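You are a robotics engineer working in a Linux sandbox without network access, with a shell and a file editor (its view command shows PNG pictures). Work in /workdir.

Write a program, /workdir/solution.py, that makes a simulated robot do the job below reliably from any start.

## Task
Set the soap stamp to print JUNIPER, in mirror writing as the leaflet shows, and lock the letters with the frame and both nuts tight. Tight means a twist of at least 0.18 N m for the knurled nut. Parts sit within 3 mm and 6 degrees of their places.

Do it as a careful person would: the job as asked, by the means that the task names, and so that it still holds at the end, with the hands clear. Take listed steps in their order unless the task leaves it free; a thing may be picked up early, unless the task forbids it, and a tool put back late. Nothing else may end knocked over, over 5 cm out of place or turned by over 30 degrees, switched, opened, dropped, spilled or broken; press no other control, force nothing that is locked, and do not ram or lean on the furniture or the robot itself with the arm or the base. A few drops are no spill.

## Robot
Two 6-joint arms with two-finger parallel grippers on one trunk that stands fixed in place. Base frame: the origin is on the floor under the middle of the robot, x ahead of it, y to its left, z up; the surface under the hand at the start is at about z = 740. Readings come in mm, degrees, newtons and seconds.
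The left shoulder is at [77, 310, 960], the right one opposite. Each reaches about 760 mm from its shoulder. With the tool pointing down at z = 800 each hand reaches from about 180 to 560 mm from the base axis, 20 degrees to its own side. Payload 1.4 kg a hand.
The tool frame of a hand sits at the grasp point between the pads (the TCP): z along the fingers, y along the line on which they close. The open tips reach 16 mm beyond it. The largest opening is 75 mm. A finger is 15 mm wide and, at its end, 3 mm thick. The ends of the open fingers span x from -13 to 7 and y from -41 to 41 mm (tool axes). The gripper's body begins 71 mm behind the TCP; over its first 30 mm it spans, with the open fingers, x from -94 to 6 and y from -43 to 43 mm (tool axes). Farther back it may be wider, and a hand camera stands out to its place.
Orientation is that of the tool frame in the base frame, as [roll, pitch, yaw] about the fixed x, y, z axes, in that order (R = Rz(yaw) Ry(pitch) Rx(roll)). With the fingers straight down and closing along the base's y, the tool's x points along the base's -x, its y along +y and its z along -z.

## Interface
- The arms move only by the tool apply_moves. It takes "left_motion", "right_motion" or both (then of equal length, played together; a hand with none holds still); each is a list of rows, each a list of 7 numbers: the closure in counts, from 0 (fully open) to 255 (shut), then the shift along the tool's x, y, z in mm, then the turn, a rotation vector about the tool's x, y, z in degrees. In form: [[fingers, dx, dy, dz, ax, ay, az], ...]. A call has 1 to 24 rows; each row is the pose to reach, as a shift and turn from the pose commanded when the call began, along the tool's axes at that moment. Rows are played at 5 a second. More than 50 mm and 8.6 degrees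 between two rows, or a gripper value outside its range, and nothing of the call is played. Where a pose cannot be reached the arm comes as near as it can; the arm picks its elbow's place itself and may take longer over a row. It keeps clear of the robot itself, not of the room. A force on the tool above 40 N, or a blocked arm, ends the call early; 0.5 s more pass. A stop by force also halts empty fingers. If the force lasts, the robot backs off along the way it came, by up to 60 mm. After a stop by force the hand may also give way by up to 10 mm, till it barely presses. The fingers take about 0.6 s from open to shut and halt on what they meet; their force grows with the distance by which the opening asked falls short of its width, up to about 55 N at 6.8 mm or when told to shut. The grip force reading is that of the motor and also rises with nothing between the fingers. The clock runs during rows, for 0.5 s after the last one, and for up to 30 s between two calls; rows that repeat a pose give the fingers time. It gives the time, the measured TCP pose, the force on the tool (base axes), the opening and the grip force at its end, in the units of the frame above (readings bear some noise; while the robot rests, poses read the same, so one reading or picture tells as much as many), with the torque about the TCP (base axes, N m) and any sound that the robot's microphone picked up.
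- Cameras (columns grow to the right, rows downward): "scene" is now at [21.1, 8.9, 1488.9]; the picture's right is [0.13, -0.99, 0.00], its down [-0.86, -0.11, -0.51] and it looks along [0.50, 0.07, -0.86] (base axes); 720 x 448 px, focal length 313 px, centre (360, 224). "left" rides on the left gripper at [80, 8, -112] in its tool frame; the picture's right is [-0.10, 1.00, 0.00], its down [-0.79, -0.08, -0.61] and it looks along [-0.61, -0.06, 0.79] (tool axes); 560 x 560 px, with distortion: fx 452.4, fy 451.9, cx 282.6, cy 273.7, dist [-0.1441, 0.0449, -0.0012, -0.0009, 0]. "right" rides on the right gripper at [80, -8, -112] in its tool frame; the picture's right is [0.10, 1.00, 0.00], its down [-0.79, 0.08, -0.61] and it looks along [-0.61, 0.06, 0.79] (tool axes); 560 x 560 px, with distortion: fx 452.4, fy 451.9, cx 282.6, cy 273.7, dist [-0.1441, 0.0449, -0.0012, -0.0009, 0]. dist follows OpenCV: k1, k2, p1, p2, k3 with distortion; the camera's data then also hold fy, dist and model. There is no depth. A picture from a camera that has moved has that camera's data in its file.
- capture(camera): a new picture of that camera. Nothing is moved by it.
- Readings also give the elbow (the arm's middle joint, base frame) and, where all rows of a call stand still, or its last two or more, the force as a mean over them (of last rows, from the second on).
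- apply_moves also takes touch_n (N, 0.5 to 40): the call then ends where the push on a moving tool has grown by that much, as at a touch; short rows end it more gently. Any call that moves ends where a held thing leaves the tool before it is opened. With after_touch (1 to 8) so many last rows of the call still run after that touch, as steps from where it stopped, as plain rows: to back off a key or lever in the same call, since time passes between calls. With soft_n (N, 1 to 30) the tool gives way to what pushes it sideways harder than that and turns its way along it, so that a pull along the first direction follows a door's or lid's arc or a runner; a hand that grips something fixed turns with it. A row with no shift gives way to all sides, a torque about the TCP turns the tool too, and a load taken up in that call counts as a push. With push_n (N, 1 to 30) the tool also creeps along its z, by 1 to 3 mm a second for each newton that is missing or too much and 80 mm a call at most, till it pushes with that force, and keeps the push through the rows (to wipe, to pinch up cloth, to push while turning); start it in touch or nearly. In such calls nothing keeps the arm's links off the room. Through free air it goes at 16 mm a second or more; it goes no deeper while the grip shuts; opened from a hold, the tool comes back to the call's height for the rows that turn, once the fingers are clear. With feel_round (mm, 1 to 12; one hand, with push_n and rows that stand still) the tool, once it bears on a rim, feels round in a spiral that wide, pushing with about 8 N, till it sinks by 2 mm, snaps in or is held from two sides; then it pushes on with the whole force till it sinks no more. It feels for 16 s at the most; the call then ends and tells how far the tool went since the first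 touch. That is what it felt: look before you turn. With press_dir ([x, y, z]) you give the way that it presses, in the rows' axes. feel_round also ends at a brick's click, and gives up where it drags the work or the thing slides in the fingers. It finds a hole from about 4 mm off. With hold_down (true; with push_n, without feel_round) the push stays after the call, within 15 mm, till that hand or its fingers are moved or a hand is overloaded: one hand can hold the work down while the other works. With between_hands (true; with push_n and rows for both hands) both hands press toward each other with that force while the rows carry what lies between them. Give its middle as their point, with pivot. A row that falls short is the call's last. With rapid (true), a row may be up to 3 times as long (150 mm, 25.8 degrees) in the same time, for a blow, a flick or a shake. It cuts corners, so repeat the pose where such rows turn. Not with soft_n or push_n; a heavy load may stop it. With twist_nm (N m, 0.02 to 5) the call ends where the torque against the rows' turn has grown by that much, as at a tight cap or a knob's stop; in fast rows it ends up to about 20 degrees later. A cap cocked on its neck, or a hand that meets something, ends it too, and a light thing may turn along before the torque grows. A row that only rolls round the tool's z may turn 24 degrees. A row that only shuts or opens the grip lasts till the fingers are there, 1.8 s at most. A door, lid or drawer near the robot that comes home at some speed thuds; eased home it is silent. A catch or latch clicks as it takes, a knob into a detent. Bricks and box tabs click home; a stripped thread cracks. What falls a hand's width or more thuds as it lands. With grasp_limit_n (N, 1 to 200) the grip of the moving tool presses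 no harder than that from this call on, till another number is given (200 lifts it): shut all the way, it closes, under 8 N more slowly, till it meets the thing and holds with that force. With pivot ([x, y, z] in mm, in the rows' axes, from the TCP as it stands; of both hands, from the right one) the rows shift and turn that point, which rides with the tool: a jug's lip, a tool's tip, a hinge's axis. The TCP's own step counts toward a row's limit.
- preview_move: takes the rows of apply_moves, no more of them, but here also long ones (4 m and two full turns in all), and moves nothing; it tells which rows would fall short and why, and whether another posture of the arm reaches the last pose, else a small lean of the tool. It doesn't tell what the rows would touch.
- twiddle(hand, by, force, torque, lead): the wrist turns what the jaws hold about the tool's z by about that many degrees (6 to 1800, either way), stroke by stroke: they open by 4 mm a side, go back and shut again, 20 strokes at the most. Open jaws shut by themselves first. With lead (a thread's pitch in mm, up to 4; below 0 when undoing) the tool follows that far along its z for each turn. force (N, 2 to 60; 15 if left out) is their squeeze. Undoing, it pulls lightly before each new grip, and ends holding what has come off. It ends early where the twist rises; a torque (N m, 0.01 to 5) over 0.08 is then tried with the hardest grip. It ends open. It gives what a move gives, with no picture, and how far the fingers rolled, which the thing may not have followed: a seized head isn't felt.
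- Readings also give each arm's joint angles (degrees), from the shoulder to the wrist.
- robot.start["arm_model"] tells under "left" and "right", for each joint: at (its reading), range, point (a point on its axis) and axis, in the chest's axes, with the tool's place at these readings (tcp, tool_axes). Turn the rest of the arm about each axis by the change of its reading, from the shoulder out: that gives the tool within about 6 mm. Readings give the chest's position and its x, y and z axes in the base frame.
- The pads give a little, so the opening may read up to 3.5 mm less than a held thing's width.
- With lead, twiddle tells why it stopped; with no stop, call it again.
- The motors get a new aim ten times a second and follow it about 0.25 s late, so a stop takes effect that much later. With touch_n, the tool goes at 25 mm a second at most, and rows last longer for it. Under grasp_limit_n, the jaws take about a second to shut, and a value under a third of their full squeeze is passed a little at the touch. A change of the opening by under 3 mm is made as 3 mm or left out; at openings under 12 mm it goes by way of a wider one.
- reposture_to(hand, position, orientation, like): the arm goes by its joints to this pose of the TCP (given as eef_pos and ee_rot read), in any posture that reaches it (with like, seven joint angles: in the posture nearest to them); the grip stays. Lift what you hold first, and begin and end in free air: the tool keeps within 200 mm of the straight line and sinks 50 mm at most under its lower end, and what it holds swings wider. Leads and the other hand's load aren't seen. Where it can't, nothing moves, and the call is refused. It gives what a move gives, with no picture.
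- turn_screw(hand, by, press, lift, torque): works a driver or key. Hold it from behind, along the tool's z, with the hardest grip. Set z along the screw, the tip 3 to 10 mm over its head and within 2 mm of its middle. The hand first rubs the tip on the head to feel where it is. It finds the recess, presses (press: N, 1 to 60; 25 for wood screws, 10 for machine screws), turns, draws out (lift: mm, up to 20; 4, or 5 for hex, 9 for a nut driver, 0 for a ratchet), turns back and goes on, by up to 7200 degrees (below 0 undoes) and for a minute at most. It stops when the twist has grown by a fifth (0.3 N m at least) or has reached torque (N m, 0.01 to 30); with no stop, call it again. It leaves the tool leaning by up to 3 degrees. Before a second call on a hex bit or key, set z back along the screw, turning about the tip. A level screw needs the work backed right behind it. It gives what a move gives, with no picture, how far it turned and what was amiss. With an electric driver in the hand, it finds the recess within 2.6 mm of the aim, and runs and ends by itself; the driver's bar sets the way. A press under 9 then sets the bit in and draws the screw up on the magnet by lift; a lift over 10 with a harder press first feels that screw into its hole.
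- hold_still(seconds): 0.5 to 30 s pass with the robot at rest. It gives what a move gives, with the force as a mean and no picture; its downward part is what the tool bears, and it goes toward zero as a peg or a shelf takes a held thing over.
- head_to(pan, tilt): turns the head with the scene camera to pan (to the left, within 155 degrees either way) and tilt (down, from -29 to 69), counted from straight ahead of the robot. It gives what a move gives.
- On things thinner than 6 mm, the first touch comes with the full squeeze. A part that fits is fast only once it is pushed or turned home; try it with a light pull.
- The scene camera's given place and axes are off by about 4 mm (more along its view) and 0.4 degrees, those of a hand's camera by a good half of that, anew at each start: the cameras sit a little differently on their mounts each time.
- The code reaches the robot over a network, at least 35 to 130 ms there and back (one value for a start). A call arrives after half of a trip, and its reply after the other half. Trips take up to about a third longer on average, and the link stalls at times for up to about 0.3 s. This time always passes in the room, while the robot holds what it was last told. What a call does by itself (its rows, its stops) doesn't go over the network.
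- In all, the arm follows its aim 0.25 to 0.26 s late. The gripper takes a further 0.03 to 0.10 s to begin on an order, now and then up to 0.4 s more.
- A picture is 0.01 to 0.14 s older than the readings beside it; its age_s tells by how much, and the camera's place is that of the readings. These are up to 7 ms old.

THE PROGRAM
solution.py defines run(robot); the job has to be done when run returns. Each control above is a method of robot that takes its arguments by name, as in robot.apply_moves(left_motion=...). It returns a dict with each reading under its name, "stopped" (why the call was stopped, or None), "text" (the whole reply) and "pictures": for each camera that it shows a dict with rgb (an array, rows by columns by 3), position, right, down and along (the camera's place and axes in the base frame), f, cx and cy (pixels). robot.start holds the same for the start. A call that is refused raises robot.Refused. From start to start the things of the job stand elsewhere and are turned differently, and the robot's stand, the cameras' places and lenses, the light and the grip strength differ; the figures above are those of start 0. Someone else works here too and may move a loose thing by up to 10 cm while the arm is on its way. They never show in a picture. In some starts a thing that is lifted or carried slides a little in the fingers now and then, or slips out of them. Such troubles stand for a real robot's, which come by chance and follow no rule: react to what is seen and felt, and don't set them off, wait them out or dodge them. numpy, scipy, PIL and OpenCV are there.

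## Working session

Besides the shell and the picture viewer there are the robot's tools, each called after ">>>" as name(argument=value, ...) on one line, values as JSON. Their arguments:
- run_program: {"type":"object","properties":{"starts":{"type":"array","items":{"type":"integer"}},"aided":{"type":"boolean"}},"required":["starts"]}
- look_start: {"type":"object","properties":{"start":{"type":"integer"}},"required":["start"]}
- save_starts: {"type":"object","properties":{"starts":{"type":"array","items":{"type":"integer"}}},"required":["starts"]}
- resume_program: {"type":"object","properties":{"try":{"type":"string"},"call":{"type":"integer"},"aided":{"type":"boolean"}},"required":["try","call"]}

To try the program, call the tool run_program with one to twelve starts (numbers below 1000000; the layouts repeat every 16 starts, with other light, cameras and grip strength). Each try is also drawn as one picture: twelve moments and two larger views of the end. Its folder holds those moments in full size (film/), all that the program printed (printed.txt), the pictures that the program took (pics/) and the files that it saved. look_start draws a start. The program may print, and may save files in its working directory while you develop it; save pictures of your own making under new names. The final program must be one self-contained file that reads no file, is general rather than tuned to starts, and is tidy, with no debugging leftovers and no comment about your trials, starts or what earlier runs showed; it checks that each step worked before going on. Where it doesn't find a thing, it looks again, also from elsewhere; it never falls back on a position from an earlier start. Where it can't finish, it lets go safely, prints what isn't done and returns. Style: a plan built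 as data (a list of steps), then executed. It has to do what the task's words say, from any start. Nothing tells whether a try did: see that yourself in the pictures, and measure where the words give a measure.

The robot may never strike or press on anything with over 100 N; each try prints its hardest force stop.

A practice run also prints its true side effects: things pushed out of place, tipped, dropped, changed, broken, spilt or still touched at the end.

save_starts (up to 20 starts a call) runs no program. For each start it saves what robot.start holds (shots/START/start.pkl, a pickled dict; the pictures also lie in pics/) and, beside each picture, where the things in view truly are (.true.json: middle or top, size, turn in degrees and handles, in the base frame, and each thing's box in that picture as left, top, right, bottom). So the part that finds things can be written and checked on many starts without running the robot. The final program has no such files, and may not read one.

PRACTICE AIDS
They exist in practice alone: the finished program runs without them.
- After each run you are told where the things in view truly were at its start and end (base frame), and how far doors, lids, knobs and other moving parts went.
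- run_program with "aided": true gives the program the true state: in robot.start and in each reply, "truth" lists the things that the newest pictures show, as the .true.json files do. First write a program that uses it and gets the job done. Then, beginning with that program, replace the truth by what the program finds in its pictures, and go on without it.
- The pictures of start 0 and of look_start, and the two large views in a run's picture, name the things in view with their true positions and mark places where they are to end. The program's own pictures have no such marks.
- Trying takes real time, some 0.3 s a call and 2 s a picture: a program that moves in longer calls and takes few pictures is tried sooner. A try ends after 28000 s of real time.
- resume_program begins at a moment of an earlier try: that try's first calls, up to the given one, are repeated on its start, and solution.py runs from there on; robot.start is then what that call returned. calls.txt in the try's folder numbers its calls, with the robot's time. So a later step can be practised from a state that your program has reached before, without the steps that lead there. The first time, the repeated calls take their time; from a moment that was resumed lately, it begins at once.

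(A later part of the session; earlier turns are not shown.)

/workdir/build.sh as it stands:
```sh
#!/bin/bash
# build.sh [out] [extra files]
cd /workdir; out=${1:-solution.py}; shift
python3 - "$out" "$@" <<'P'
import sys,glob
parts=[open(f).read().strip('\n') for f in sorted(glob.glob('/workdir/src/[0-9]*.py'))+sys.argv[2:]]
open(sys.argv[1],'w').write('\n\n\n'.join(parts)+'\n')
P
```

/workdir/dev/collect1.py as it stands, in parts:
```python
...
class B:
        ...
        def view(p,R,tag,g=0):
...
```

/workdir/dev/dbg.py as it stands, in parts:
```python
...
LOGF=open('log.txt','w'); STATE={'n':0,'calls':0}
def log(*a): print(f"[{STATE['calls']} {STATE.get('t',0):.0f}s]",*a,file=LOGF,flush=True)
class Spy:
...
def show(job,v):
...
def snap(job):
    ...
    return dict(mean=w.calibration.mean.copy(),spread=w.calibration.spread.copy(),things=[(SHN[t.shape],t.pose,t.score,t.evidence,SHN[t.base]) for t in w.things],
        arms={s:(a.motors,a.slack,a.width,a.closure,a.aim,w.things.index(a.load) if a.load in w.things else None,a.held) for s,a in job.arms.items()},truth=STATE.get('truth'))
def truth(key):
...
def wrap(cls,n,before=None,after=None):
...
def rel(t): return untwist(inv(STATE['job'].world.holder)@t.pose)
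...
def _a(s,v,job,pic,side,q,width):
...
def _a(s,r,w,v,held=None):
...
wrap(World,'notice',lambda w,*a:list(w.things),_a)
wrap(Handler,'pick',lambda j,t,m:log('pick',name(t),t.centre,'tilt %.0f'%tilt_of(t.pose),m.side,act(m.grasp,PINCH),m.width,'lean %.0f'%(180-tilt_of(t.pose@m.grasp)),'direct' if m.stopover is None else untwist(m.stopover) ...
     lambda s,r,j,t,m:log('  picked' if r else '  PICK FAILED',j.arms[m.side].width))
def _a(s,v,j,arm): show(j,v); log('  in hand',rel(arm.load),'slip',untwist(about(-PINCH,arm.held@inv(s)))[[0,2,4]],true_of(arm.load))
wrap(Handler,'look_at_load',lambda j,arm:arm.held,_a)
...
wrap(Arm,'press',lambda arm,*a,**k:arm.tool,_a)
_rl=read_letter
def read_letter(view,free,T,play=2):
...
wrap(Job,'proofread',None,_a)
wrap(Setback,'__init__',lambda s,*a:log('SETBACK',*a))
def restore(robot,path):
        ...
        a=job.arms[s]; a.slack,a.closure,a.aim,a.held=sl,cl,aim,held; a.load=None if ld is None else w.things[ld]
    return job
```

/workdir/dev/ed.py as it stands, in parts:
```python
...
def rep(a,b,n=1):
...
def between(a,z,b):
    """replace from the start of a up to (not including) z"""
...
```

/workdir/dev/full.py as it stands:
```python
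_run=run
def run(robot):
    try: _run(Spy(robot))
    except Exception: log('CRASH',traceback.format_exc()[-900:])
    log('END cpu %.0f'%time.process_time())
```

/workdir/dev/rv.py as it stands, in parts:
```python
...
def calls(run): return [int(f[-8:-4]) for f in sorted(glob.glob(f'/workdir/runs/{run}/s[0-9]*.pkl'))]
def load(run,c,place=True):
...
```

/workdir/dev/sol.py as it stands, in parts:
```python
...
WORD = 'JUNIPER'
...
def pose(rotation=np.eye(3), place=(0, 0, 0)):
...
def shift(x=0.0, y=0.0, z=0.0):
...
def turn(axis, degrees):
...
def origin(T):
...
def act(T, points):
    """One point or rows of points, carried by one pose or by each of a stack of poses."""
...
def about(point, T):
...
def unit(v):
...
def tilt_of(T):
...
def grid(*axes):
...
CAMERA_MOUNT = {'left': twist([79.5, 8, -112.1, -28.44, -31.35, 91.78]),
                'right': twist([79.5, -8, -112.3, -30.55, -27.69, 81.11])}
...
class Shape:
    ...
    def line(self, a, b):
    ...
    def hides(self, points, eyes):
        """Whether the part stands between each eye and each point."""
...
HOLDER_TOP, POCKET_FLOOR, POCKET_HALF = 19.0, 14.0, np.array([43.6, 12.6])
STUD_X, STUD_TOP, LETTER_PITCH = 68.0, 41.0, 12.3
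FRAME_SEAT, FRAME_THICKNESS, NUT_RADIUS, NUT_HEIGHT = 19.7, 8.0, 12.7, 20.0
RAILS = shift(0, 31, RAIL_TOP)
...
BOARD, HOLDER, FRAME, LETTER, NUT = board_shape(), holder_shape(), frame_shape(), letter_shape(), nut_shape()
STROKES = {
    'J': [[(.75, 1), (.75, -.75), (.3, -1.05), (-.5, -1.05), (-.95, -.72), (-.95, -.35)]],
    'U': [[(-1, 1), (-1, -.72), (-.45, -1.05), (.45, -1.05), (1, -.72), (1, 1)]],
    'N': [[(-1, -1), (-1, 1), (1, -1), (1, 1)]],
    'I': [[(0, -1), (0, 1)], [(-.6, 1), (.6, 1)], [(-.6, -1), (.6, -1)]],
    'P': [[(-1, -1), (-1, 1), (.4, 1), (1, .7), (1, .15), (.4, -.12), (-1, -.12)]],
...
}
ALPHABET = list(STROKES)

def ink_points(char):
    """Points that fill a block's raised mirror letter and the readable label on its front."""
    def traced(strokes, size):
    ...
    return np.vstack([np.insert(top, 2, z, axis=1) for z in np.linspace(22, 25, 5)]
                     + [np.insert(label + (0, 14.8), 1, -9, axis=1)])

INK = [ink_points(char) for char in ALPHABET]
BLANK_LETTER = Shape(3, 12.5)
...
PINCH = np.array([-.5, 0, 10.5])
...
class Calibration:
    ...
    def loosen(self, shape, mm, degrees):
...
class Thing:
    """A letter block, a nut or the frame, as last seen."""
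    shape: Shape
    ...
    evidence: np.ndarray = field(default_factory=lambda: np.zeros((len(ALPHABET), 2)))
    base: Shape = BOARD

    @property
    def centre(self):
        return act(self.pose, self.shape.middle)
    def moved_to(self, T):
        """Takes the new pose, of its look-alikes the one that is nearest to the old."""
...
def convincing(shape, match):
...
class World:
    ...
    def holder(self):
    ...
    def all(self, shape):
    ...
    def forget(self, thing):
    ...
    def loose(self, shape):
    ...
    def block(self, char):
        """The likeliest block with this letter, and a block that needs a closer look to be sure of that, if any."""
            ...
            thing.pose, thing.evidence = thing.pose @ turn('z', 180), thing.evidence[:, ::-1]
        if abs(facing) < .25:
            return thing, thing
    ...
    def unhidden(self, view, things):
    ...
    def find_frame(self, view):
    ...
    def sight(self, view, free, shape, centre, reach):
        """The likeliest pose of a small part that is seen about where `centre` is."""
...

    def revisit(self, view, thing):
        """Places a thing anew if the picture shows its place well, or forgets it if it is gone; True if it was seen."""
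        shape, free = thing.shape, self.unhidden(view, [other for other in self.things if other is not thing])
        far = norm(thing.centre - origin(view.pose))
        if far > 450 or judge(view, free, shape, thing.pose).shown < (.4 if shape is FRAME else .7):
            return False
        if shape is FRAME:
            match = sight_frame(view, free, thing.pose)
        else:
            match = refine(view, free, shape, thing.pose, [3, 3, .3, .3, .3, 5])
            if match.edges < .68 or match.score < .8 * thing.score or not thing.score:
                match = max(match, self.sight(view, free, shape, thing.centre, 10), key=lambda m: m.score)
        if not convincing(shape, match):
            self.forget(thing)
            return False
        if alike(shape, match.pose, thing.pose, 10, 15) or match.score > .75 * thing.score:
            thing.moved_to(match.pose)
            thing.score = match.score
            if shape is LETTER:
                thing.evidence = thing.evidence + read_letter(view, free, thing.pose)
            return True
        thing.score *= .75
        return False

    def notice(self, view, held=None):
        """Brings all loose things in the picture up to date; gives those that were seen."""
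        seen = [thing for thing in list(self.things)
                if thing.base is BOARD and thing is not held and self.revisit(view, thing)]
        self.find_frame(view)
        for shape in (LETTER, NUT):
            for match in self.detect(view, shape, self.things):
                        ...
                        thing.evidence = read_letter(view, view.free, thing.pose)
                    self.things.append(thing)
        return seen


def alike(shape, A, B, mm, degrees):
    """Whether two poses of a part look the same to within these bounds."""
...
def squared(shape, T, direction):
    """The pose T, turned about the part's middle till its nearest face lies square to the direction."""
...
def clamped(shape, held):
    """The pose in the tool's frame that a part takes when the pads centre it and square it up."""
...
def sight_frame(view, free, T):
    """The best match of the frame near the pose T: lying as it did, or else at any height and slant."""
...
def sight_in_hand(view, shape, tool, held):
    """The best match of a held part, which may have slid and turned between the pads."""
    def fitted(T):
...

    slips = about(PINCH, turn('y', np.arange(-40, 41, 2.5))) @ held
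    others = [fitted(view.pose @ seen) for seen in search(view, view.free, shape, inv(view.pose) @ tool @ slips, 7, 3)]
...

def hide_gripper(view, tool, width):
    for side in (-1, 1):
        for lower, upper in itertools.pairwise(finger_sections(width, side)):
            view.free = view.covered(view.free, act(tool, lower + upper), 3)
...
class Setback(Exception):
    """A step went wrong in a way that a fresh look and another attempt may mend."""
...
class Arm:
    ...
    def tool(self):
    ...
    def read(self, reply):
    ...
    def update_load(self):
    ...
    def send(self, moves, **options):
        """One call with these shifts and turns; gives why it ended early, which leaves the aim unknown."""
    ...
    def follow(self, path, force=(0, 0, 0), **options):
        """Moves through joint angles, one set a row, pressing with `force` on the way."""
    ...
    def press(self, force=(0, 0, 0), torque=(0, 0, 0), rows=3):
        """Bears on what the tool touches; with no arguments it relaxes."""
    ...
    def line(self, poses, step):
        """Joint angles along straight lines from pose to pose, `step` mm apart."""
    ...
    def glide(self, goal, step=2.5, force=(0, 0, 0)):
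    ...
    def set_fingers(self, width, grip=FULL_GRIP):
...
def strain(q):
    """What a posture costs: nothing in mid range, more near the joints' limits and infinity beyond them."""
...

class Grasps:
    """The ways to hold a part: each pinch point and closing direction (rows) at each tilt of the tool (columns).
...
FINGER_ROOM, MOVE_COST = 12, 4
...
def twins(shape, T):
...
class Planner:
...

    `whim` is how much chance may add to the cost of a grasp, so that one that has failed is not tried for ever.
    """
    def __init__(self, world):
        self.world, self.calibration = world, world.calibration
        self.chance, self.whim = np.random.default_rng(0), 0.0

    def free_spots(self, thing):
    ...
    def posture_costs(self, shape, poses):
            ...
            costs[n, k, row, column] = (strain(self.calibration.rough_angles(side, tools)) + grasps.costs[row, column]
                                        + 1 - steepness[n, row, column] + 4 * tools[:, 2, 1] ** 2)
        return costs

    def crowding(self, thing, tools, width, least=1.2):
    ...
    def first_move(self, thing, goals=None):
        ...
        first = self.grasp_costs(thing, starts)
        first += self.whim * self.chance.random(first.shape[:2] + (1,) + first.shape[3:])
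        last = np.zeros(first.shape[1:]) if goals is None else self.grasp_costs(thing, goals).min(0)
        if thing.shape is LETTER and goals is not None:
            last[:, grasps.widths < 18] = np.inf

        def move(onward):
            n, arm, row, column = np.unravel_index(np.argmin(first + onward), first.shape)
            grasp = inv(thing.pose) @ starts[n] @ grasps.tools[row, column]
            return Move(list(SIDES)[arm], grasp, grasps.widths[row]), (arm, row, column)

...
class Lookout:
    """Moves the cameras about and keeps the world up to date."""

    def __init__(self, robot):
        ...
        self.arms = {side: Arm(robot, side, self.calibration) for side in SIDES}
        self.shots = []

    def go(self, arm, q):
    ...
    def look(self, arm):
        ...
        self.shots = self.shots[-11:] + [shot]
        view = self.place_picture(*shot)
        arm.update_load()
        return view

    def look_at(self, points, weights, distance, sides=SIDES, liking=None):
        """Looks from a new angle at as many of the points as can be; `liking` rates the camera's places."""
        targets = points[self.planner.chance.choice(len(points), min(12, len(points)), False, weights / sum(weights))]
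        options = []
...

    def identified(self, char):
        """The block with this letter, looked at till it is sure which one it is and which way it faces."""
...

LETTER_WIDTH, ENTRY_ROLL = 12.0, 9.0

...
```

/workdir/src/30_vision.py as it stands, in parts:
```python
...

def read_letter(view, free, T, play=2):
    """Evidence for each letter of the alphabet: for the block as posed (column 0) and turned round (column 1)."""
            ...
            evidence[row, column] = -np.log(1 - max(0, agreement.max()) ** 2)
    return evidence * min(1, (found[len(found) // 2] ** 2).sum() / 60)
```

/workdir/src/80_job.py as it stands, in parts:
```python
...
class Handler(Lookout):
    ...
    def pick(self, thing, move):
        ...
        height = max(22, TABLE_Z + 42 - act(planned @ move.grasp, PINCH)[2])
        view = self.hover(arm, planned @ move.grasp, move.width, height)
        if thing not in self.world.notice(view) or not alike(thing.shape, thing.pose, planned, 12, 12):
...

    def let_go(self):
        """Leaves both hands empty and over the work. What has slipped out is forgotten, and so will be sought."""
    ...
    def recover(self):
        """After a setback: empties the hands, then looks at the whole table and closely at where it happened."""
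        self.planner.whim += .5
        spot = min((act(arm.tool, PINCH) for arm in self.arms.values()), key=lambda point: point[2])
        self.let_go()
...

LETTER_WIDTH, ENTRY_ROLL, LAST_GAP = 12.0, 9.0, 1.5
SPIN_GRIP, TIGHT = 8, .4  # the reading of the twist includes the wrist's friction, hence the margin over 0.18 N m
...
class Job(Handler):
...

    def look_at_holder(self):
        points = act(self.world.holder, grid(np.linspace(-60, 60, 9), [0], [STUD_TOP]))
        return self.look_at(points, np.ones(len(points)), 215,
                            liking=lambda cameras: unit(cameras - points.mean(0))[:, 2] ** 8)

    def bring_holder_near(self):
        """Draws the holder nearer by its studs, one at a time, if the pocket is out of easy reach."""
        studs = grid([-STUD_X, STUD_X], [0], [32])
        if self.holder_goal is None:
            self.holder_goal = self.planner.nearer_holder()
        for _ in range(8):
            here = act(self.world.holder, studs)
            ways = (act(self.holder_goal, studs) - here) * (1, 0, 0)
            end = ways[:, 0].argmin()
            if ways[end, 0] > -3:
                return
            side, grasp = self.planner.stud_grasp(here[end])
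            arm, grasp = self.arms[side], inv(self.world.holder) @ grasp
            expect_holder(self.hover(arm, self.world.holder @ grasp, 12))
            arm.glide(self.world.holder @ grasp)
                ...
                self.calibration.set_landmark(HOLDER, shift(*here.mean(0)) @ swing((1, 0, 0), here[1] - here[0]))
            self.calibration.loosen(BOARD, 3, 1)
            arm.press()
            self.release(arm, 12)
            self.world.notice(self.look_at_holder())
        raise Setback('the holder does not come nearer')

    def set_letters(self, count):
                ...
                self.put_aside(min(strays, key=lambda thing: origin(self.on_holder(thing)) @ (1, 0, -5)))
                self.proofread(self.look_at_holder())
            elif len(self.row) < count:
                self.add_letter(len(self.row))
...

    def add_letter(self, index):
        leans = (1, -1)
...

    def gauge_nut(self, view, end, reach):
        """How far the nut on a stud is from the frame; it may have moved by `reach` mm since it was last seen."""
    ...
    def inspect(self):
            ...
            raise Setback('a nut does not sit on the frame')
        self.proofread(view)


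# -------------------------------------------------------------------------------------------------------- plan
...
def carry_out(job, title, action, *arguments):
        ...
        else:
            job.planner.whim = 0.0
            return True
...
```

View /workdir/tmp/m.png

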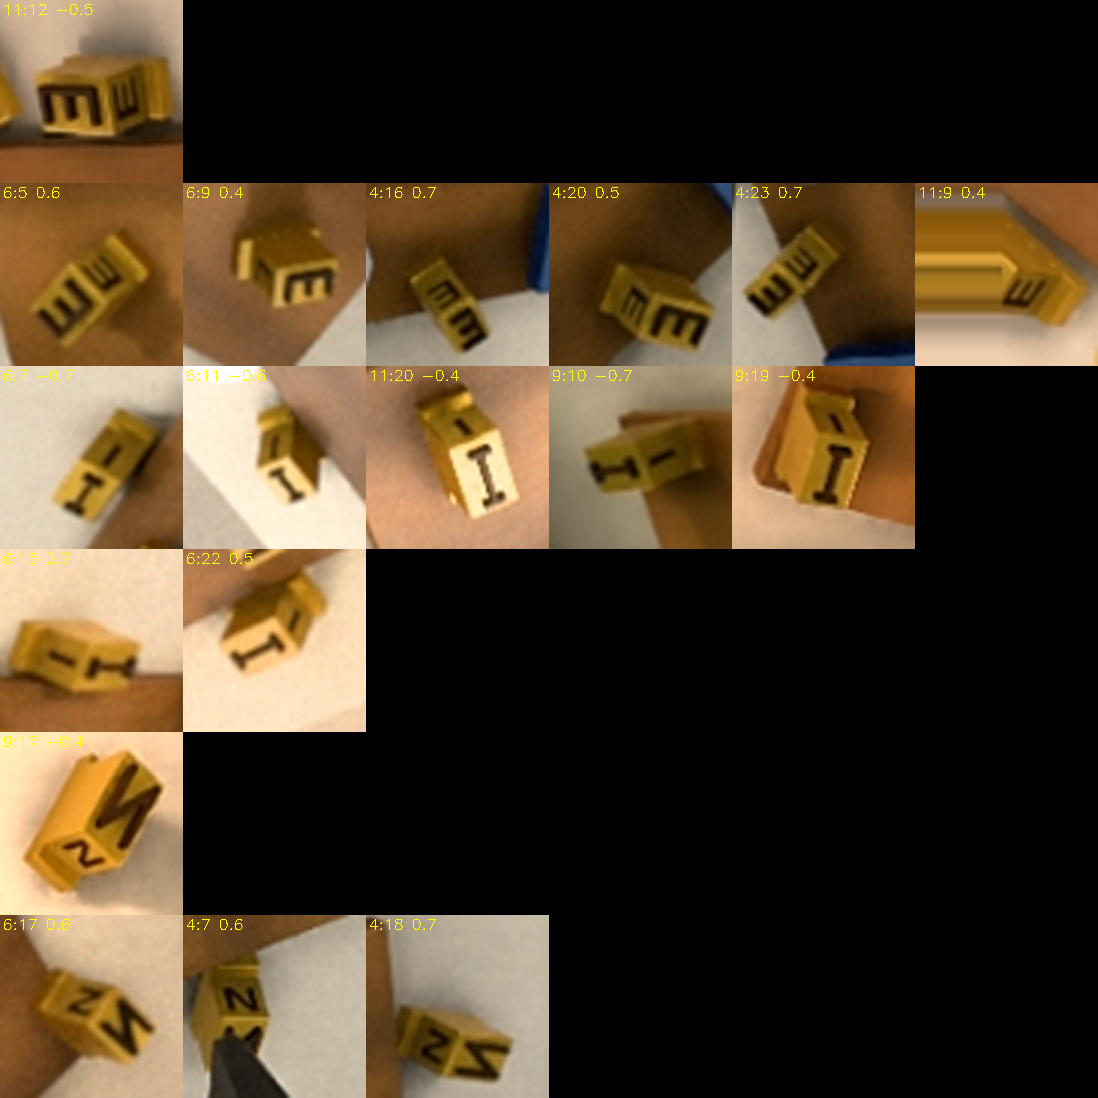

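```bash
cd /workdir; cp -r src src_ctx5; cat dev/ed.py; ./e.sh <<'E'
rep('''    """Points that fill a block's raised mirror letter and the readable label on its front."""''','''    """Points that fill a block's raised mirror letter and the readable labels on its ends."""''')
rep('''+ [np.insert(label + (0, 14.8), 1, -9, axis=1)])''','''+ [np.insert(label + (0, 14.8), 1, -9, axis=1) * (s, s, 1) for s in (1, -1)])''')
rep('''ALPHABET = list(STROKES)''','''ALPHABET, REVERSIBLE = list(STROKES), 'NI\'''')
between('def read_letter(view, free, T, play=2):','''    return evidence * min(1, (found[len(found) // 2] ** 2).sum() / 60)''','''def ink_evidence(view, free, T, plays, lowest):
    """Evidence by letter, by facing (as posed or turned round) and by shift in pixels, from the ink above a height."""
    seen = inv(view.pose) @ T
    corners = view.pixels(act(seen, grid([-5, 5], [-9, 9], [8, 25])))
    low, high = np.floor(corners.min(0)).astype(int) - 4, np.ceil(corners.max(0)).astype(int) + 5
    evidence = np.zeros((len(ALPHABET), 2, len(plays)))
    if (low < 0).any() or (high >= free.shape[::-1]).any():
        return evidence
    part, size = np.s_[low[1]:high[1], low[0]:high[0]], (high - low)[::-1]
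    hull = cv2.convexHull((view.pixels(act(seen, grid([-5, 5], [-9, 9], [lowest, 25]))) - low).round().astype(np.int32))
    region = cv2.fillConvexPoly(np.zeros(size, np.uint8), hull, 1) * free[part] > 0
    if region.sum() < 100:
        return evidence
    found = sample(view.colours['ink'], np.argwhere(region)[:, ::-1] + low + plays[:, None])
    found -= found.mean(1, keepdims=True)
    scale, contrast = view.focal / seen[2, 3], (found ** 2).sum(1)
    for column, facing in enumerate([seen, seen @ turn('z', 180)]):
        eye = origin(inv(facing))[None]
        for row, points in enumerate(INK):
            dots = (view.pixels(act(facing, points[~BLANK_LETTER.hides(points[None], eye)[0]])) - low + .5) * 2
            drawn = np.zeros(size * 2, np.float32)
            drawn[tuple(dots.astype(int).T[::-1])] = 1
            drawn = cv2.morphologyEx(drawn, cv2.MORPH_CLOSE, np.ones((3, 3), np.uint8))
            drawn = blur(cv2.resize(drawn, None, fx=.5, fy=.5, interpolation=cv2.INTER_AREA), .8)[region]
            agreement = found @ unit(drawn - drawn.mean()) / np.sqrt(contrast + 3 * scale ** 2)
            evidence[row, column] = -np.log(1 - np.maximum(0, agreement) ** 2)
    return evidence * np.minimum(1, contrast / 60)


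def read_letter(view, free, T):
    return ink_evidence(view, free, T, .75 * grid(range(-2, 3), range(-2, 3)), 8).max(2)


def glyph_offset(view, T, char):
    """How far along the block's x and y this raised letter is seen from its place; infinite if it is not read there."""
    tops = grid(np.arange(-6, 6.1, .4), np.arange(-3.2, 3.3, .4), [25])
    evidence = ink_evidence(view, view.free, T, view.project(act(T, tops)) - view.project(act(T, (0, 0, 25))), 21.7)
    own = evidence[ALPHABET.index(char), 0]
    return tops[own.argmax(), :2] if own.max() > max(.4, .9 * evidence.max()) else np.full(2, np.inf)
XXXX''')
E
grep -n -A3 XXXX src/30_vision.py
```

```text
import glob
def rep(a,b,n=1):
    hits=[(f,open(f).read().count(a)) for f in glob.glob('/workdir/src/*.py')]; hits=[h for h in hits if h[1]]
    if sum(h[1] for h in hits)!=n: print('!!! MISMATCH',hits,a[:70]); return
    for f,_ in hits: s=open(f).read(); open(f,'w').write(s.replace(a,b))
def between(a,z,b):
    """replace from the start of a up to (not including) z"""
    hits=[f for f in glob.glob('/workdir/src/*.py') if a in open(f).read()]
    if len(hits)!=1 or open(hits[0]).read().count(a)!=1: print('!!! MISMATCH',hits,a[:70]); return
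    s=open(hits[0]).read(); i=s.index(a); j=s.index(z,i+len(a)) if z else len(s); open(hits[0],'w').write(s[:i]+b+s[j:])
279:XXXX    return evidence * min(1, (found[len(found) // 2] ** 2).sum() / 60)
```

```bash
cd /workdir; sed -i '/^XXXX/d' src/30_vision.py; ./e.sh <<'E'
# world
rep('''    """A letter block, a nut or the frame, as last seen."""''','''    """A letter block, a nut or the frame, as last seen. It is `missed` if the last look did not confirm it."""''')
rep('''    base: Shape = BOARD

''','''    base: Shape = BOARD
    missed: bool = False

''')
rep('''        if abs(facing) < .25:''','''        if abs(facing) < .25 and char not in REVERSIBLE:''')
between('''    def revisit(self, view, thing):''','''        self.find_frame(view)
        for shape in (LETTER, NUT):''','''    def revisit(self, view, thing):
        """Places a thing anew if the picture shows its place well, and forgets it when it is missed a second time."""
        shape, free = thing.shape, self.unhidden(view, [other for other in self.things if other is not thing])
        far = norm(thing.centre - origin(view.pose))
        if far > 450 or judge(view, free, shape, thing.pose).shown < (.4 if shape is FRAME else .7):
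            return
        if shape is FRAME:
            match = sight_frame(view, free, thing.pose)
        else:
            match = refine(view, free, shape, thing.pose, [3, 3, .3, .3, .3, 5])
            if match.edges < .68 or match.score < .8 * thing.score or not thing.score:
                match = max(match, self.sight(view, free, shape, thing.centre, 10), key=lambda m: m.score)
        if not convincing(shape, match):
            if thing.missed or match.score < 20:
                self.forget(thing)
            thing.missed = True
        elif alike(shape, match.pose, thing.pose, 10, 15) or match.score > .75 * thing.score:
            thing.moved_to(match.pose)
            thing.score, thing.missed = match.score, False
            if shape is LETTER:
                thing.evidence = thing.evidence + read_letter(view, free, thing.pose)
        else:
            thing.score, thing.missed = .75 * thing.score, True

    def notice(self, view, held=None):
        """Brings all loose things in the picture up to date."""
        for thing in self.things:
            if thing.base is BOARD and thing is not held:
                self.revisit(view, thing)
''')
rep('''                    self.things.append(thing)
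        return seen
''','''                    self.things.append(thing)
''')
between('''    slips = about(PINCH, turn('y', np.arange(-40, 41, 2.5))) @ held''','''

def hide_gripper''','''    best = fitted(tool @ held)
    for angles, reach in [(np.arange(-40, 41, 2.5), 7), (np.arange(0, 360, 4), 15)]:
        slips = inv(view.pose) @ tool @ about(PINCH, turn('y', angles)) @ held
        other = max((fitted(view.pose @ seen) for seen in search(view, view.free, shape, slips, reach, 3)),
                    key=lambda match: match.score)
        best = other if other.score > 1.08 * best.score else best
        if best.edges > .55:
            break
    return best
''')
# planner
rep('''    `whim` is how much chance may add to the cost of a grasp, so that one that has failed is not tried for ever.''','''    A grasp that has failed is fined, along with those like it, so that it is not tried for ever.''')
rep('''        self.chance, self.whim = np.random.default_rng(0), 0.0
''','''        self.fines, self.chosen = {}, None

    def blame_last_grasp(self):
        if self.chosen:
            (shape, arm, row, column), self.chosen = self.chosen, None
            axes = GRASPS[shape].tools[..., :3, :3]
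            fines = self.fines.setdefault(shape, np.zeros((2,) + axes.shape[:2]))
            fines[arm] += .7 * np.exp(-6 * ((axes - axes[row, column]) ** 2).sum((2, 3)))
''')
rep('''                                        + 1 - steepness[n, row, column] + 4 * tools[:, 2, 1] ** 2)
        return costs
''','''                                        + 1 - steepness[n, row, column] + 4 * tools[:, 2, 1] ** 2 + blindness(tools))
        costs += self.fines.get(shape, 0)
        return costs
''')
rep('''class Grasps:''','''def blindness(tools):
    """What it costs that the hand camera sees the work from low down."""
    return 6 * np.maximum(0, .75 - tools[..., 2, :3] @ unit(origin(CAMERA_MOUNT['left']) * (1, 0, 1) - PINCH)) ** 2


class Grasps:''')
rep('''        first += self.whim * self.chance.random(first.shape[:2] + (1,) + first.shape[3:])
''','')
rep('''            last[:, grasps.widths < 18] = np.inf
''','''            last += 4 * blindness(goals[0] @ grasps.tools)
            last[:, grasps.widths < 18] = np.inf
''')
rep('''            grasp = inv(thing.pose) @ starts[n] @ grasps.tools[row, column]
''','''            grasp, self.chosen = inv(thing.pose) @ starts[n] @ grasps.tools[row, column], (thing.shape, arm, row, column)
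''')
# lookout
rep('''        self.shots = []
''','''        self.shots, self.view, self.chance = [], None, np.random.default_rng(0)
''')
rep('self.planner.chance.choice','self.chance.choice')
rep('''    """Moves the cameras about and keeps the world up to date."""''','''    """Moves the cameras about and keeps the world up to date. `view` is the latest one from a hand."""''')
rep('''        view = self.place_picture(*shot)
        arm.update_load()
        return view
''','''        self.view = self.place_picture(*shot)
        arm.update_load()
        return self.view
''')
between('''    def identified(self, char):''',None,'''    def examine(self, thing):
        def shows_faces(cameras):
            toward = unit(act(inv(thing.pose), cameras) - thing.shape.middle)
            return (.1 + np.minimum(abs(toward[:, 1]), .7) + np.clip(toward[:, 2], 0, .7)) ** 3

        distance = 290 if thing.shape is FRAME else 205
        self.world.notice(self.look_at(thing.centre[None], np.ones(1), distance, liking=shows_faces))

    def identified(self, char):
        """The block with this letter, looked at till it is sure which one it is and which way it faces."""
        for _ in range(10):
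            doubtful = self.search(lambda: self.world.block(char), f'letter {char}')[1]
            if doubtful is None:
                break
            self.examine(doubtful)
        return self.search(lambda: self.world.block(char), f'letter {char}')[0]
''')
# handler
between('''        view = self.hover(arm, planned @ move.grasp, move.width, height)''','''    def let_go(self):''','''        self.world.notice(self.hover(arm, planned @ move.grasp, move.width, height))
        grasp = thing.pose @ move.grasp
        if (not thing.missed and alike(thing.shape, thing.pose, planned, 12, 12)
                and np.isfinite(self.planner.crowding(thing, grasp[None], move.width, .2)[0])):
            arm.follow(arm.line([arm.tool, above(grasp, height - 5), grasp], 2.5))
            arm.set_fingers(0)
            if move.width - 4 < arm.width < move.width + 1.5:
                arm.load, arm.held, thing.base = thing, clamped(thing.shape, inv(arm.tool) @ thing.pose), BOARD
                arm.glide(shift(z=height + 5) @ arm.tool, 6)
                return arm
            self.release(arm, max(move.width, arm.width))
            self.world.forget(thing)
        self.planner.blame_last_grasp()
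        self.examine(thing)
        thing.missed = False
        return None

    def release(self, arm, width, height=25):
        arm.set_fingers(width + FINGER_ROOM)
        arm.load = None
        arm.glide(above(arm.tool, height), 5)

    def look_at_load(self, arm):
        """Finds how the held thing now sits in the fingers; False if it cannot be made out."""
        if arm.width < 6:
            raise Setback('the part has slipped out of the fingers')
        match = sight_in_hand(self.look(arm), arm.load.shape, arm.tool, arm.held)
        if match.edges > .4:
            arm.held = inv(arm.tool) @ match.pose
            arm.update_load()
        return match.edges > .4

    def bring_to(self, arm, goal):
        self.go(arm, arm.angles(goal @ inv(arm.held)))
        return self.look_at_load(arm)

    def set_down(self, arm, wanted):
        thing, lift = arm.load, shift(z=35)
        if thing.shape is FRAME:
            rests = twins(FRAME, self.world.board @ RAILS)
            rest = rests[self.planner.placing_costs(arm, rests).argmin()]
            self.bring_to(arm, lift @ rest)
        else:
            self.bring_to(arm, lift @ self.planner.resting_pose(arm, wanted))
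            self.world.notice(self.view, thing)
            rest = self.planner.resting_pose(arm, wanted)
            if not alike(thing.shape, lift @ rest, thing.pose, 15, 25):
                self.bring_to(arm, lift @ rest)
        arm.follow(arm.line([arm.tool] + [shift(z=z) @ rest @ inv(arm.held) for z in (30, -.7)], 3))
        self.release(arm, arm.width)
        thing.pose, thing.score, thing.missed = squared(thing.shape, rest, (0, 0, 1)), 0, True
        self.world.notice(self.look(arm))

    def put_aside(self, thing):
        arm = self.pick(thing, self.planner.first_move(thing))
        if arm:
            self.set_down(arm, thing.pose)

    def line_up(self, arm, goals, offset):
        """Brings the held thing near one of the goals; gives its index if the thing can be taken on to there."""
        goals = self.world.holder @ goals
        costs = (np.minimum(20, self.planner.placing_costs(arm, goals))
                 + self.planner.placing_costs(arm, shift(*offset) @ goals) / 2)
        choice, before = costs.argmin(), self.world.holder
        if np.isfinite(costs[choice]) and self.bring_to(arm, shift(*offset) @ goals[choice]):
            expect_holder(self.view)
            if np.isfinite(self.planner.placing_costs(arm, self.world.holder @ inv(before) @ goals[[choice]])[0]):
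                return choice
        return None

    def deliver(self, find, goals, offset, insert):
        """Takes the thing that `find` gives, regrasping as needed, to one of the goal poses in the holder's frame.

        The thing is looked at `offset` from the goal. From there `insert`, given the arm and the goal's index, either
        puts it in place or lifts it clear again, and tells which. Gives the arm, which still holds the thing.
        """
        for _ in range(12):
            thing = find()
            move = self.planner.first_move(thing, self.world.holder @ goals)
            arm = self.pick(thing, move)
            if arm and move.stopover is not None:
                self.set_down(arm, move.stopover)
            elif arm:
                for _ in range(5):
                    choice = self.line_up(arm, goals, offset)
                    if choice is None:
                        break
                    if insert(arm, choice):
                        return arm
                self.planner.blame_last_grasp()
                self.set_down(arm, thing.pose)
        raise Setback('the part does not get to its place')

''')
rep('''        self.planner.whim += .5
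''','''        self.planner.blame_last_grasp()
''')
rep('job.planner.whim = 0.0','job.planner.fines.clear()')
# job
rep('LETTER_WIDTH, ENTRY_ROLL, LAST_GAP = 12.0, 9.0, 1.5','LETTER_WIDTH, ENTRY_ROLL = 12.0, 9.0')
between('''    def look_at_holder(self):''','''    def bring_holder_near''','''    def look_at_holder(self):
        """Looks from across the row and a little aslant, so that heights show."""
        def aslant(cameras):
            toward = unit(act(inv(self.world.holder), cameras) - (0, 0, STUD_TOP))
            return np.exp(-(toward[:, 0] ** 2 + (abs(toward[:, 1]) - .45) ** 2) / .06)

        points = act(self.world.holder, grid(np.linspace(-60, 60, 9), [0], [STUD_TOP]))
        return self.look_at(points, np.ones(len(points)), 215, liking=aslant)

''')
rep('''        for _ in range(8):
            here = act(self.world.holder, studs)''','''        for pulls in range(8):
            here = act(self.world.holder, studs)''')
rep('''            if ways[end, 0] > -3:
                return
''','''            if ways[end, 0] > -3:
                if pulls:
                    self.overview()
                return
''')
rep('''            self.calibration.loosen(BOARD, 3, 1)
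''','')
rep('''                self.proofread(self.look_at_holder())
            elif''','''                self.world.notice(self.look_at_holder())
            elif''')
between('''    def add_letter(self, index):''','''    def gauge_nut(self''','''    def gap_before(self, index, letter):
        return (letter_pose(index) - self.on_holder(letter))[0, 3]

    def add_letter(self, index):
        char = WORD[index]
        ways = list(itertools.product((1, -1), turn('z', [0, 180] if char in REVERSIBLE else [0])))
        goals = np.array([letter_pose(index, .3, lean, .5, 0, ENTRY_ROLL / 2) @ facing for lean, facing in ways])
        slack = self.gap_before(index - 1, self.row[-1]) if self.row else 0
        arm = self.deliver(lambda: self.identified(char), shift(-slack) @ goals, (-26, 0, 36),
                           lambda arm, choice: self.slip_in(arm, index, slack, *ways[choice]))
        letter = arm.load
        self.release(arm, arm.width)
        letter.base, letter.pose = HOLDER, self.world.holder @ letter_pose(index, self.gap_before(index, letter))
        self.row.append(letter)
        self.look(arm)
        self.proofread(max(0, index - 1))

    def slip_in(self, arm, index, slack, lean, facing):
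        """Dips one edge of the foot into the pocket, stands the letter up along that wall and closes up the row.

        `slack` is the sum of the gaps in the row so far. The last letter has to close them before it goes in.
        """
        def at(gap, inset, height, roll):
            return self.world.holder @ letter_pose(index, gap, lean, inset, height, roll) @ facing @ inv(arm.held)

        def foot_heights():
            return act(self.on_holder(letter), grid([0], [-12, 12], [0]))[:, 2] - POCKET_FLOOR

        def close_up(*stance):
            for force in (1, 2, 3.5, 5):
                before = self.gap_before(index, letter)
                arm.glide(at(-1, *stance), 1.5, self.along_holder(force, 0, 0))
                arm.press(rows=2)
                after = self.gap_before(index, letter)
                if after < .8 or after < 2 and before - after < .3:
                    break

        letter, last = arm.load, index == len(WORD) - 1
        mark = glyph_offset(self.view, letter.pose, WORD[index])
        arm.follow(arm.line([arm.tool] + [at(slack + 5, 3, z, ENTRY_ROLL) for z in (30, 9)], 3))
        self.look(arm)
        if last and slack > .7:
            close_up(3, 8, ENTRY_ROLL)
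        for gap in (1.2, 0, 2.2) if last else (slack + 4.5,):
            arm.follow(arm.line([arm.tool] + [at(gap, 3, z, ENTRY_ROLL) for z in (7.5, -1.5)], 1.5))
            if foot_heights().min() < 3:
                arm.press(self.along_holder(0, -2 * lean, -1.5))
                roll = 1 if strain(arm.angles(at(0, .3, 0, 1))) < 2.5 else ENTRY_ROLL / 2
                arm.glide(at(gap, .3, 0, roll), 2, self.along_holder(0, -lean, -2.5))
                arm.press(rows=2)
                break
        if foot_heights().max() < 3.5:
            if not last:
                close_up(.6, .3, roll)
            arm.press((0, 0, -1.5), rows=2)
            now = glyph_offset(self.look(arm), letter.pose, WORD[index])
            if foot_heights().max() < 3.5 and (np.isinf(mark[0]) or norm(now - mark) < 1.3):
                return True
        arm.glide(shift(*self.along_holder(-3, 0, 30)) @ arm.tool, 3)
        return False

    def proofread(self, first=0):
        """Reads the row in the latest view, or in further ones. From a letter that is amiss on, it counts as loose."""
        def reads(index):
            x, y = glyph_offset(self.view, self.world.holder @ letter_pose(index, 3), WORD[index])
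            if x < 5 and abs(y) < 1.8:
                self.row[index].pose = self.world.holder @ letter_pose(index, max(0, 3 - x))
                return True
            return False

        unread = range(first, len(self.row))
        for looks_left in (3, 2, 1, 0):
            unread = [index for index in unread if not reads(index)]
            if not unread:
                return
            if looks_left:
                self.look_at_holder()
        expect_holder(self.view)
        for letter in self.row[unread[0]:]:
            letter.base, letter.score = BOARD, 0
        del self.row[unread[0]:]
        raise Setback(f'letter {WORD[unread[0]]} is not in its place')

    def put_on_frame(self):
        seats = twins(FRAME, shift(.4, 0, FRAME_SEAT))

        def lower(arm, choice):
            def carry(height, step):
                arm.carry(self.world.holder @ shift(z=height - FRAME_SEAT) @ seats[choice], step)

            carry(STUD_TOP + 7, 2.5)
            self.look_at_load(arm)
            for height, short in [(STUD_TOP - 4, 2.5), (FRAME_SEAT + 9, 4), (FRAME_SEAT - 2, 6)]:
                carry(height, 1.5)
                self.look_at_load(arm)
                if act(self.on_holder(arm.load), grid([-STUD_X, STUD_X], [0], [0]))[:, 2].max() > height + short:
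                    arm.glide(shift(z=STUD_TOP + 10 - height) @ arm.tool, 2)
                    return False
            return True

        self.set_letters(len(WORD))
        self.look_at_holder()
        self.proofread()
        arm = self.deliver(lambda: self.search(lambda: self.world.all(FRAME), 'the frame')[0], shift(z=2) @ seats,
                           (0, 0, 42), lower)
        frame = arm.load
        self.release(arm, arm.width, 35)
        view = self.look(arm)
        seat = self.world.holder @ seats[0]
        match = sight_frame(view, view.free, seat)
        if not (convincing(FRAME, match) and alike(FRAME, match.pose, seat, 3, 3)):
            raise Setback('the frame does not lie on the holder')
        frame.base, frame.pose = HOLDER, seat

    def start_nut(self, end):
        """Puts a nut over the stud at one end."""
        tops = twins(NUT, shift(end * STUD_X, 0, STUD_TOP))

        def lower(arm, choice):
            arm.carry(self.world.holder @ shift(z=6) @ tops[choice], 2.5)
            self.look_at_load(arm)
            arm.carry(self.world.holder @ shift(z=-3) @ tops[choice], 1.5)
            if self.on_holder(arm.load)[2, 3] > STUD_TOP - 2:
                arm.send(np.zeros((5, 6)), push_n=6, feel_round=5, press_dir=(-arm.tool[2, :3]).tolist())
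            else:
                arm.press((0, 0, -4))
            self.look_at_load(arm)
            x, y, z = origin(self.on_holder(arm.load) - tops[choice])
            if z < -4 and math.hypot(x, y) < 3:
                arm.press()
                return True
            arm.glide(shift(z=15) @ arm.tool)
            return False

        arm = self.deliver(lambda: self.search(lambda: self.world.loose(NUT), 'a nut')[0], shift(z=-7) @ tops,
                           (0, 0, 30), lower)
        nut = self.nuts[end] = arm.load
        self.release(arm, arm.width)
        nut.base, nut.pose = HOLDER, self.world.holder @ shift(end * STUD_X, 0, self.on_holder(nut)[2, 3])
        self.gauge_nut(self.look(arm), end, 6)

''')
rep('''        self.proofread(view)

''','''        self.proofread()

''')
E
grep -n "whim\|fetch\|bring_over" src/*.py; python3 -c "
import sys; sys.path.insert(0,'dev'); import sol"
```

```text
(no output)
```

```bash
cd /workdir; ./e.sh <<'E'
rep('''                roll = 1 if strain(arm.angles(at(0, .3, 0, 1))) < 2.5 else ENTRY_ROLL / 2
''','')
rep('''        mark = glyph_offset(self.view, letter.pose, WORD[index])
''','''        mark = glyph_offset(self.view, letter.pose, WORD[index])
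        roll = 1 if strain(arm.angles(at(0, .3, 0, 1))) < 2.5 else ENTRY_ROLL / 2
''')
E
python3 - <<'E'
s=open('/workdir/dev/dbg.py').read()
i=s.index('_rl=read_letter'); j=s.index("wrap(Setback")
s=s[:i]+'''_go=glyph_offset; _ie=ink_evidence; _sh=sight_in_hand
def ink_evidence(*a): STATE['e']=_ie(*a); return STATE['e']
def glyph_offset(v,T,c):
    r=_go(v,T,c); e=STATE['e'].max(2); own=e[ALPHABET.index(c),0]; e[ALPHABET.index(c),0 if c not in 'NI' else slice(None)]=0
    log('   glyph',c,r,'%.2f/%.2f'%(own,e.max())); return r
def sight_in_hand(*a): STATE['m']=_sh(*a); return STATE['m']
'''+s[j:]
s=s.replace("def _a(s,v,j,arm): show(j,v); log('  in hand',rel(arm.load),","def _a(s,v,j,arm): show(j,j.view); log('  in hand %.2f'%STATE['m'].edges,rel(arm.load),")
s=s.replace("truth=STATE.get('truth'))","truth=STATE.get('truth'),row=[w.things.index(t) for t in getattr(job,'row',[])],nuts={e:w.things.index(t) for e,t in getattr(job,'nuts',{}).items()})")
s=s.replace("    return job","    job.row=[w.things[k] for k in d['row']]; job.nuts={e:w.things[k] for e,k in d['nuts'].items()}\n    return job")
s=s.replace("def log(*a): print(","import builtins\ndef print(*a): log('PRINT',*a); a[0][:3] in('Not','The') and builtins.print(*a)\ndef log(*a): builtins.print(")
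s=s.replace("'tilt %.0f'%tilt_of(t.pose),m.side,","'tilt %.0f'%tilt_of(t.pose),m.side,'blind %.1f'%blindness(t.pose@m.grasp),")
open('/workdir/dev/dbg.py','w').write(s)
open('/workdir/dev/full.py','w').write('''_run=run
def run(robot):
    if 160<=int(os.getcwd().split('start')[-1].split('_')[0])<320:
        del PLAN[2:9]; Job.set_letters.__defaults__; _sl=Job.set_letters; Job.set_letters=lambda j,n:_sl(j,0)
    try: _run(Spy(robot))
    except Exception: log('CRASH',traceback.format_exc()[-900:])
    log('END cpu %.0f'%time.process_time())
''')
E
./build.sh solution.py dev/dbg.py dev/full.py; cd tmp; python3 -c "
import sys; sys.path.insert(0,'..'); import solution"; cd ../dev; cat > t_g.py <<'E'
from rv import *
import sol
for run in ['021_start6','021_start9']:
    for c in calls(run)[8:]:
        d=pickle.load(open(f'/workdir/runs/{run}/s{c:04d}.pkl','rb'))
        n=sum(t[4]=='holder' for t in d['things']); a=d['arms'][d['shot'][1]]
        if n and a[5] is None:
            w,v,d=load(run,c); o=[]
            for i in range(n):
                T=w.holder@letter_pose(i,3); t=time.time(); r=glyph_offset(v,T,WORD[i]); 
                tops = grid(np.arange(-6, 6.1, .4), np.arange(-3.2, 3.3, .4), [25]); e=ink_evidence(v, v.free, T, v.project(act(T, tops)) - v.project(act(T, (0, 0, 25))), 21.7).max(2).max(1)
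                if e.max(): o.append(f"{WORD[i]} {3-r[0]:.1f},{r[1]:.1f} {e[i]:.1f}/{np.delete(e,i).max():.1f}")
            if o: print(run[9:],c,*o)
E
python3 t_g.py
```

```text
6 106 J 4.6,-0.0 1.7/0.7
6 110 J 5.0,-0.0 1.5/0.5
6 112 J 4.6,-0.0 1.7/0.5
6 136 J 4.6,-0.0 1.4/0.8
6 138 J 5.0,-0.4 1.0/0.7
6 160 J -0.2,-0.0 1.0/0.6 U 0.6,-0.4 1.0/0.9
6 180 J 0.6,-0.0 1.8/0.7 U 0.6,-0.4 1.8/0.6 N 5.8,-0.4 1.9/0.8
6 183 J 0.6,-0.0 1.8/0.8 U 0.6,-0.0 1.7/0.6 N 5.8,-0.4 1.5/0.6
6 186 J 0.6,0.4 1.5/0.7 U 0.2,-0.0 1.5/0.7 N 5.8,-0.4 1.7/0.5
6 188 J 0.6,-0.0 1.6/0.8 U 0.6,-0.0 1.5/0.7 N 5.8,-0.4 1.8/0.5
6 194 J 0.6,-0.4 1.0/0.5 U 0.6,-0.4 1.0/0.5
6 196 J 0.6,-0.0 0.9/0.4 U 0.6,-0.0 1.2/0.7
6 201 J 0.2,-0.0 1.9/0.8 U 0.2,-0.4 1.4/0.5
6 208 J 0.2,-0.0 1.4/0.6 U 0.2,-0.0 1.4/0.6
6 210 J 0.6,-0.4 1.3/0.5 U 0.6,-0.4 1.4/0.6
6 215 J 0.2,-0.4 0.9/0.5 U 0.6,-0.0 0.7/0.4
6 217 J 0.2,-0.0 1.5/0.7 U 0.2,-0.0 1.5/0.6
6 222 J 0.2,-0.8 0.4/0.5 U 0.6,-0.8 0.9/0.7
6 232 J -0.2,0.4 0.8/0.5 U -0.2,-0.8 0.8/0.5
9 120 J 0.6,-0.0 1.3/1.1
9 124 J -0.2,-0.8 1.6/1.4
9 127 J 0.2,-0.8 1.6/1.4
9 138 J -inf,inf 0.8/1.0
9 165 J -inf,inf 0.3/0.4 U -3.0,-0.0 0.5/0.5
9 169 J 0.6,-0.4 1.6/0.5 U 0.6,-0.0 1.6/0.6
9 286 J -inf,inf 0.3/0.3 U -inf,inf 0.2/0.2 N -inf,inf 0.3/0.6
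9 289 J 0.6,-0.0 1.7/0.5 U 0.6,0.8 1.8/0.6 N 1.0,-0.4 2.0/0.5
9 294 J 0.6,-0.4 0.6/0.4 U 0.6,0.8 0.9/0.6 N 0.6,-0.8 0.8/0.4
9 376 J 3.4,0.4 0.5/0.5 U -inf,inf 0.3/0.4 N 9.0,-0.4 0.4/0.4 I -inf,inf 1.0/1.3
9 380 J 0.6,-0.0 1.8/0.5 U 0.6,0.8 1.9/0.6 N 0.6,-0.4 1.9/0.5 I 1.4,-0.4 1.9/0.6
9 387 J -inf,inf 0.2/0.2 U -inf,inf 0.4/0.4 N 9.0,-2.4 0.6/0.5 I -inf,inf 0.5/0.8
9 408 J 1.0,-0.0 0.6/0.6 U -inf,inf 0.4/0.4 N 7.0,-0.4 0.6/0.6 I -inf,inf 0.3/0.6 P 0.2,-0.4 0.9/0.8
9 411 J 0.6,-0.0 1.9/0.7 U 0.6,0.4 1.7/0.6 N 0.6,-0.4 1.9/0.6 I 0.6,-0.4 1.9/0.5 P 1.0,-0.4 1.6/1.1
9 449 J 0.6,-0.4 0.8/0.6 U 0.6,-0.0 1.1/0.8 N 0.6,-0.4 1.4/0.7 I 0.6,-0.4 1.2/0.5 P 0.6,-0.8 2.0/1.7
9 451 J 0.2,-0.0 1.6/0.6 U 0.2,0.4 1.7/0.7 N 0.2,-0.4 1.5/0.4 I 0.2,-0.4 1.6/0.3 P 0.6,-0.4 1.5/0.9
9 479 J -inf,inf 0.5/0.7 U -inf,inf 0.3/0.3 N -inf,inf 0.3/0.2 I -inf,inf 0.1/0.4 P -0.6,-1.6 0.6/0.4
9 481 J 0.6,-0.8 1.1/0.4 U 0.6,-0.0 1.5/0.5 N 0.6,-1.2 1.4/1.1 I 0.6,-0.4 1.3/0.4 P 1.0,-0.4 1.5/0.8
9 488 J 0.2,-0.8 0.6/0.4 U -0.2,0.8 0.7/0.5 N 0.2,-0.8 0.8/0.3 I 0.2,-0.4 0.7/0.4 P -0.2,-0.4 1.3/1.1
9 499 J -inf,inf 0.3/0.6 U 0.6,0.4 1.4/0.8 N 0.6,-0.4 1.6/0.5 I 0.6,-0.4 1.5/0.5 P 0.6,-0.4 2.0/1.3
9 579 J -inf,inf 0.3/0.5 U -inf,inf 0.7/0.6 N 0.6,-0.8 1.0/0.7 I -inf,inf 0.5/0.5 P 0.6,-0.4 2.1/1.5
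9 581 J -inf,inf 0.5/0.8 U -inf,inf 0.6/0.6 N 1.4,-0.0 0.9/1.0 I 0.6,-0.0 0.8/0.6 P 1.0,-0.4 1.5/1.1
```

```bash
cd /workdir; ./e.sh <<'E'
rep('''    """How far along the block's x and y this raised letter is seen from its place; infinite if it is not read there."""''','''    """How far along the block's x and y this raised letter is seen from its place, and whether it is clearly read."""''')
rep('''    own = evidence[ALPHABET.index(char), 0]
    return tops[own.argmax(), :2] if own.max() > max(.4, .9 * evidence.max()) else np.full(2, np.inf)
''','''    own = evidence[ALPHABET.index(char), :1 + (char in REVERSIBLE)].max(0)
    return tops[own.argmax(), :2], own.max() >= max(.6, evidence.max())
''')
rep('''        mark = glyph_offset(''','''        mark, clear = glyph_offset(''')
rep('''            now = glyph_offset(self.look(arm), letter.pose, WORD[index])
            if foot_heights().max() < 3.5 and (np.isinf(mark[0]) or norm(now - mark) < 1.3):''','''            slid = norm(glyph_offset(self.look(arm), letter.pose, WORD[index])[0] - mark)
            if foot_heights().max() < 3.5 and not (clear and slid > 1.3):''')
rep('''            x, y = glyph_offset(self.view, self.world.holder @ letter_pose(index, 3), WORD[index])
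            if x < 5''','''            (x, y), clear = glyph_offset(self.view, self.world.holder @ letter_pose(index, 3), WORD[index])
            if clear and x < 5''')
E
sed -i "s/log('   glyph',c,r,/log('   glyph',c,*r,/" dev/dbg.py; ./build.sh solution.py dev/dbg.py dev/full.py
```

```text
(no output)
```

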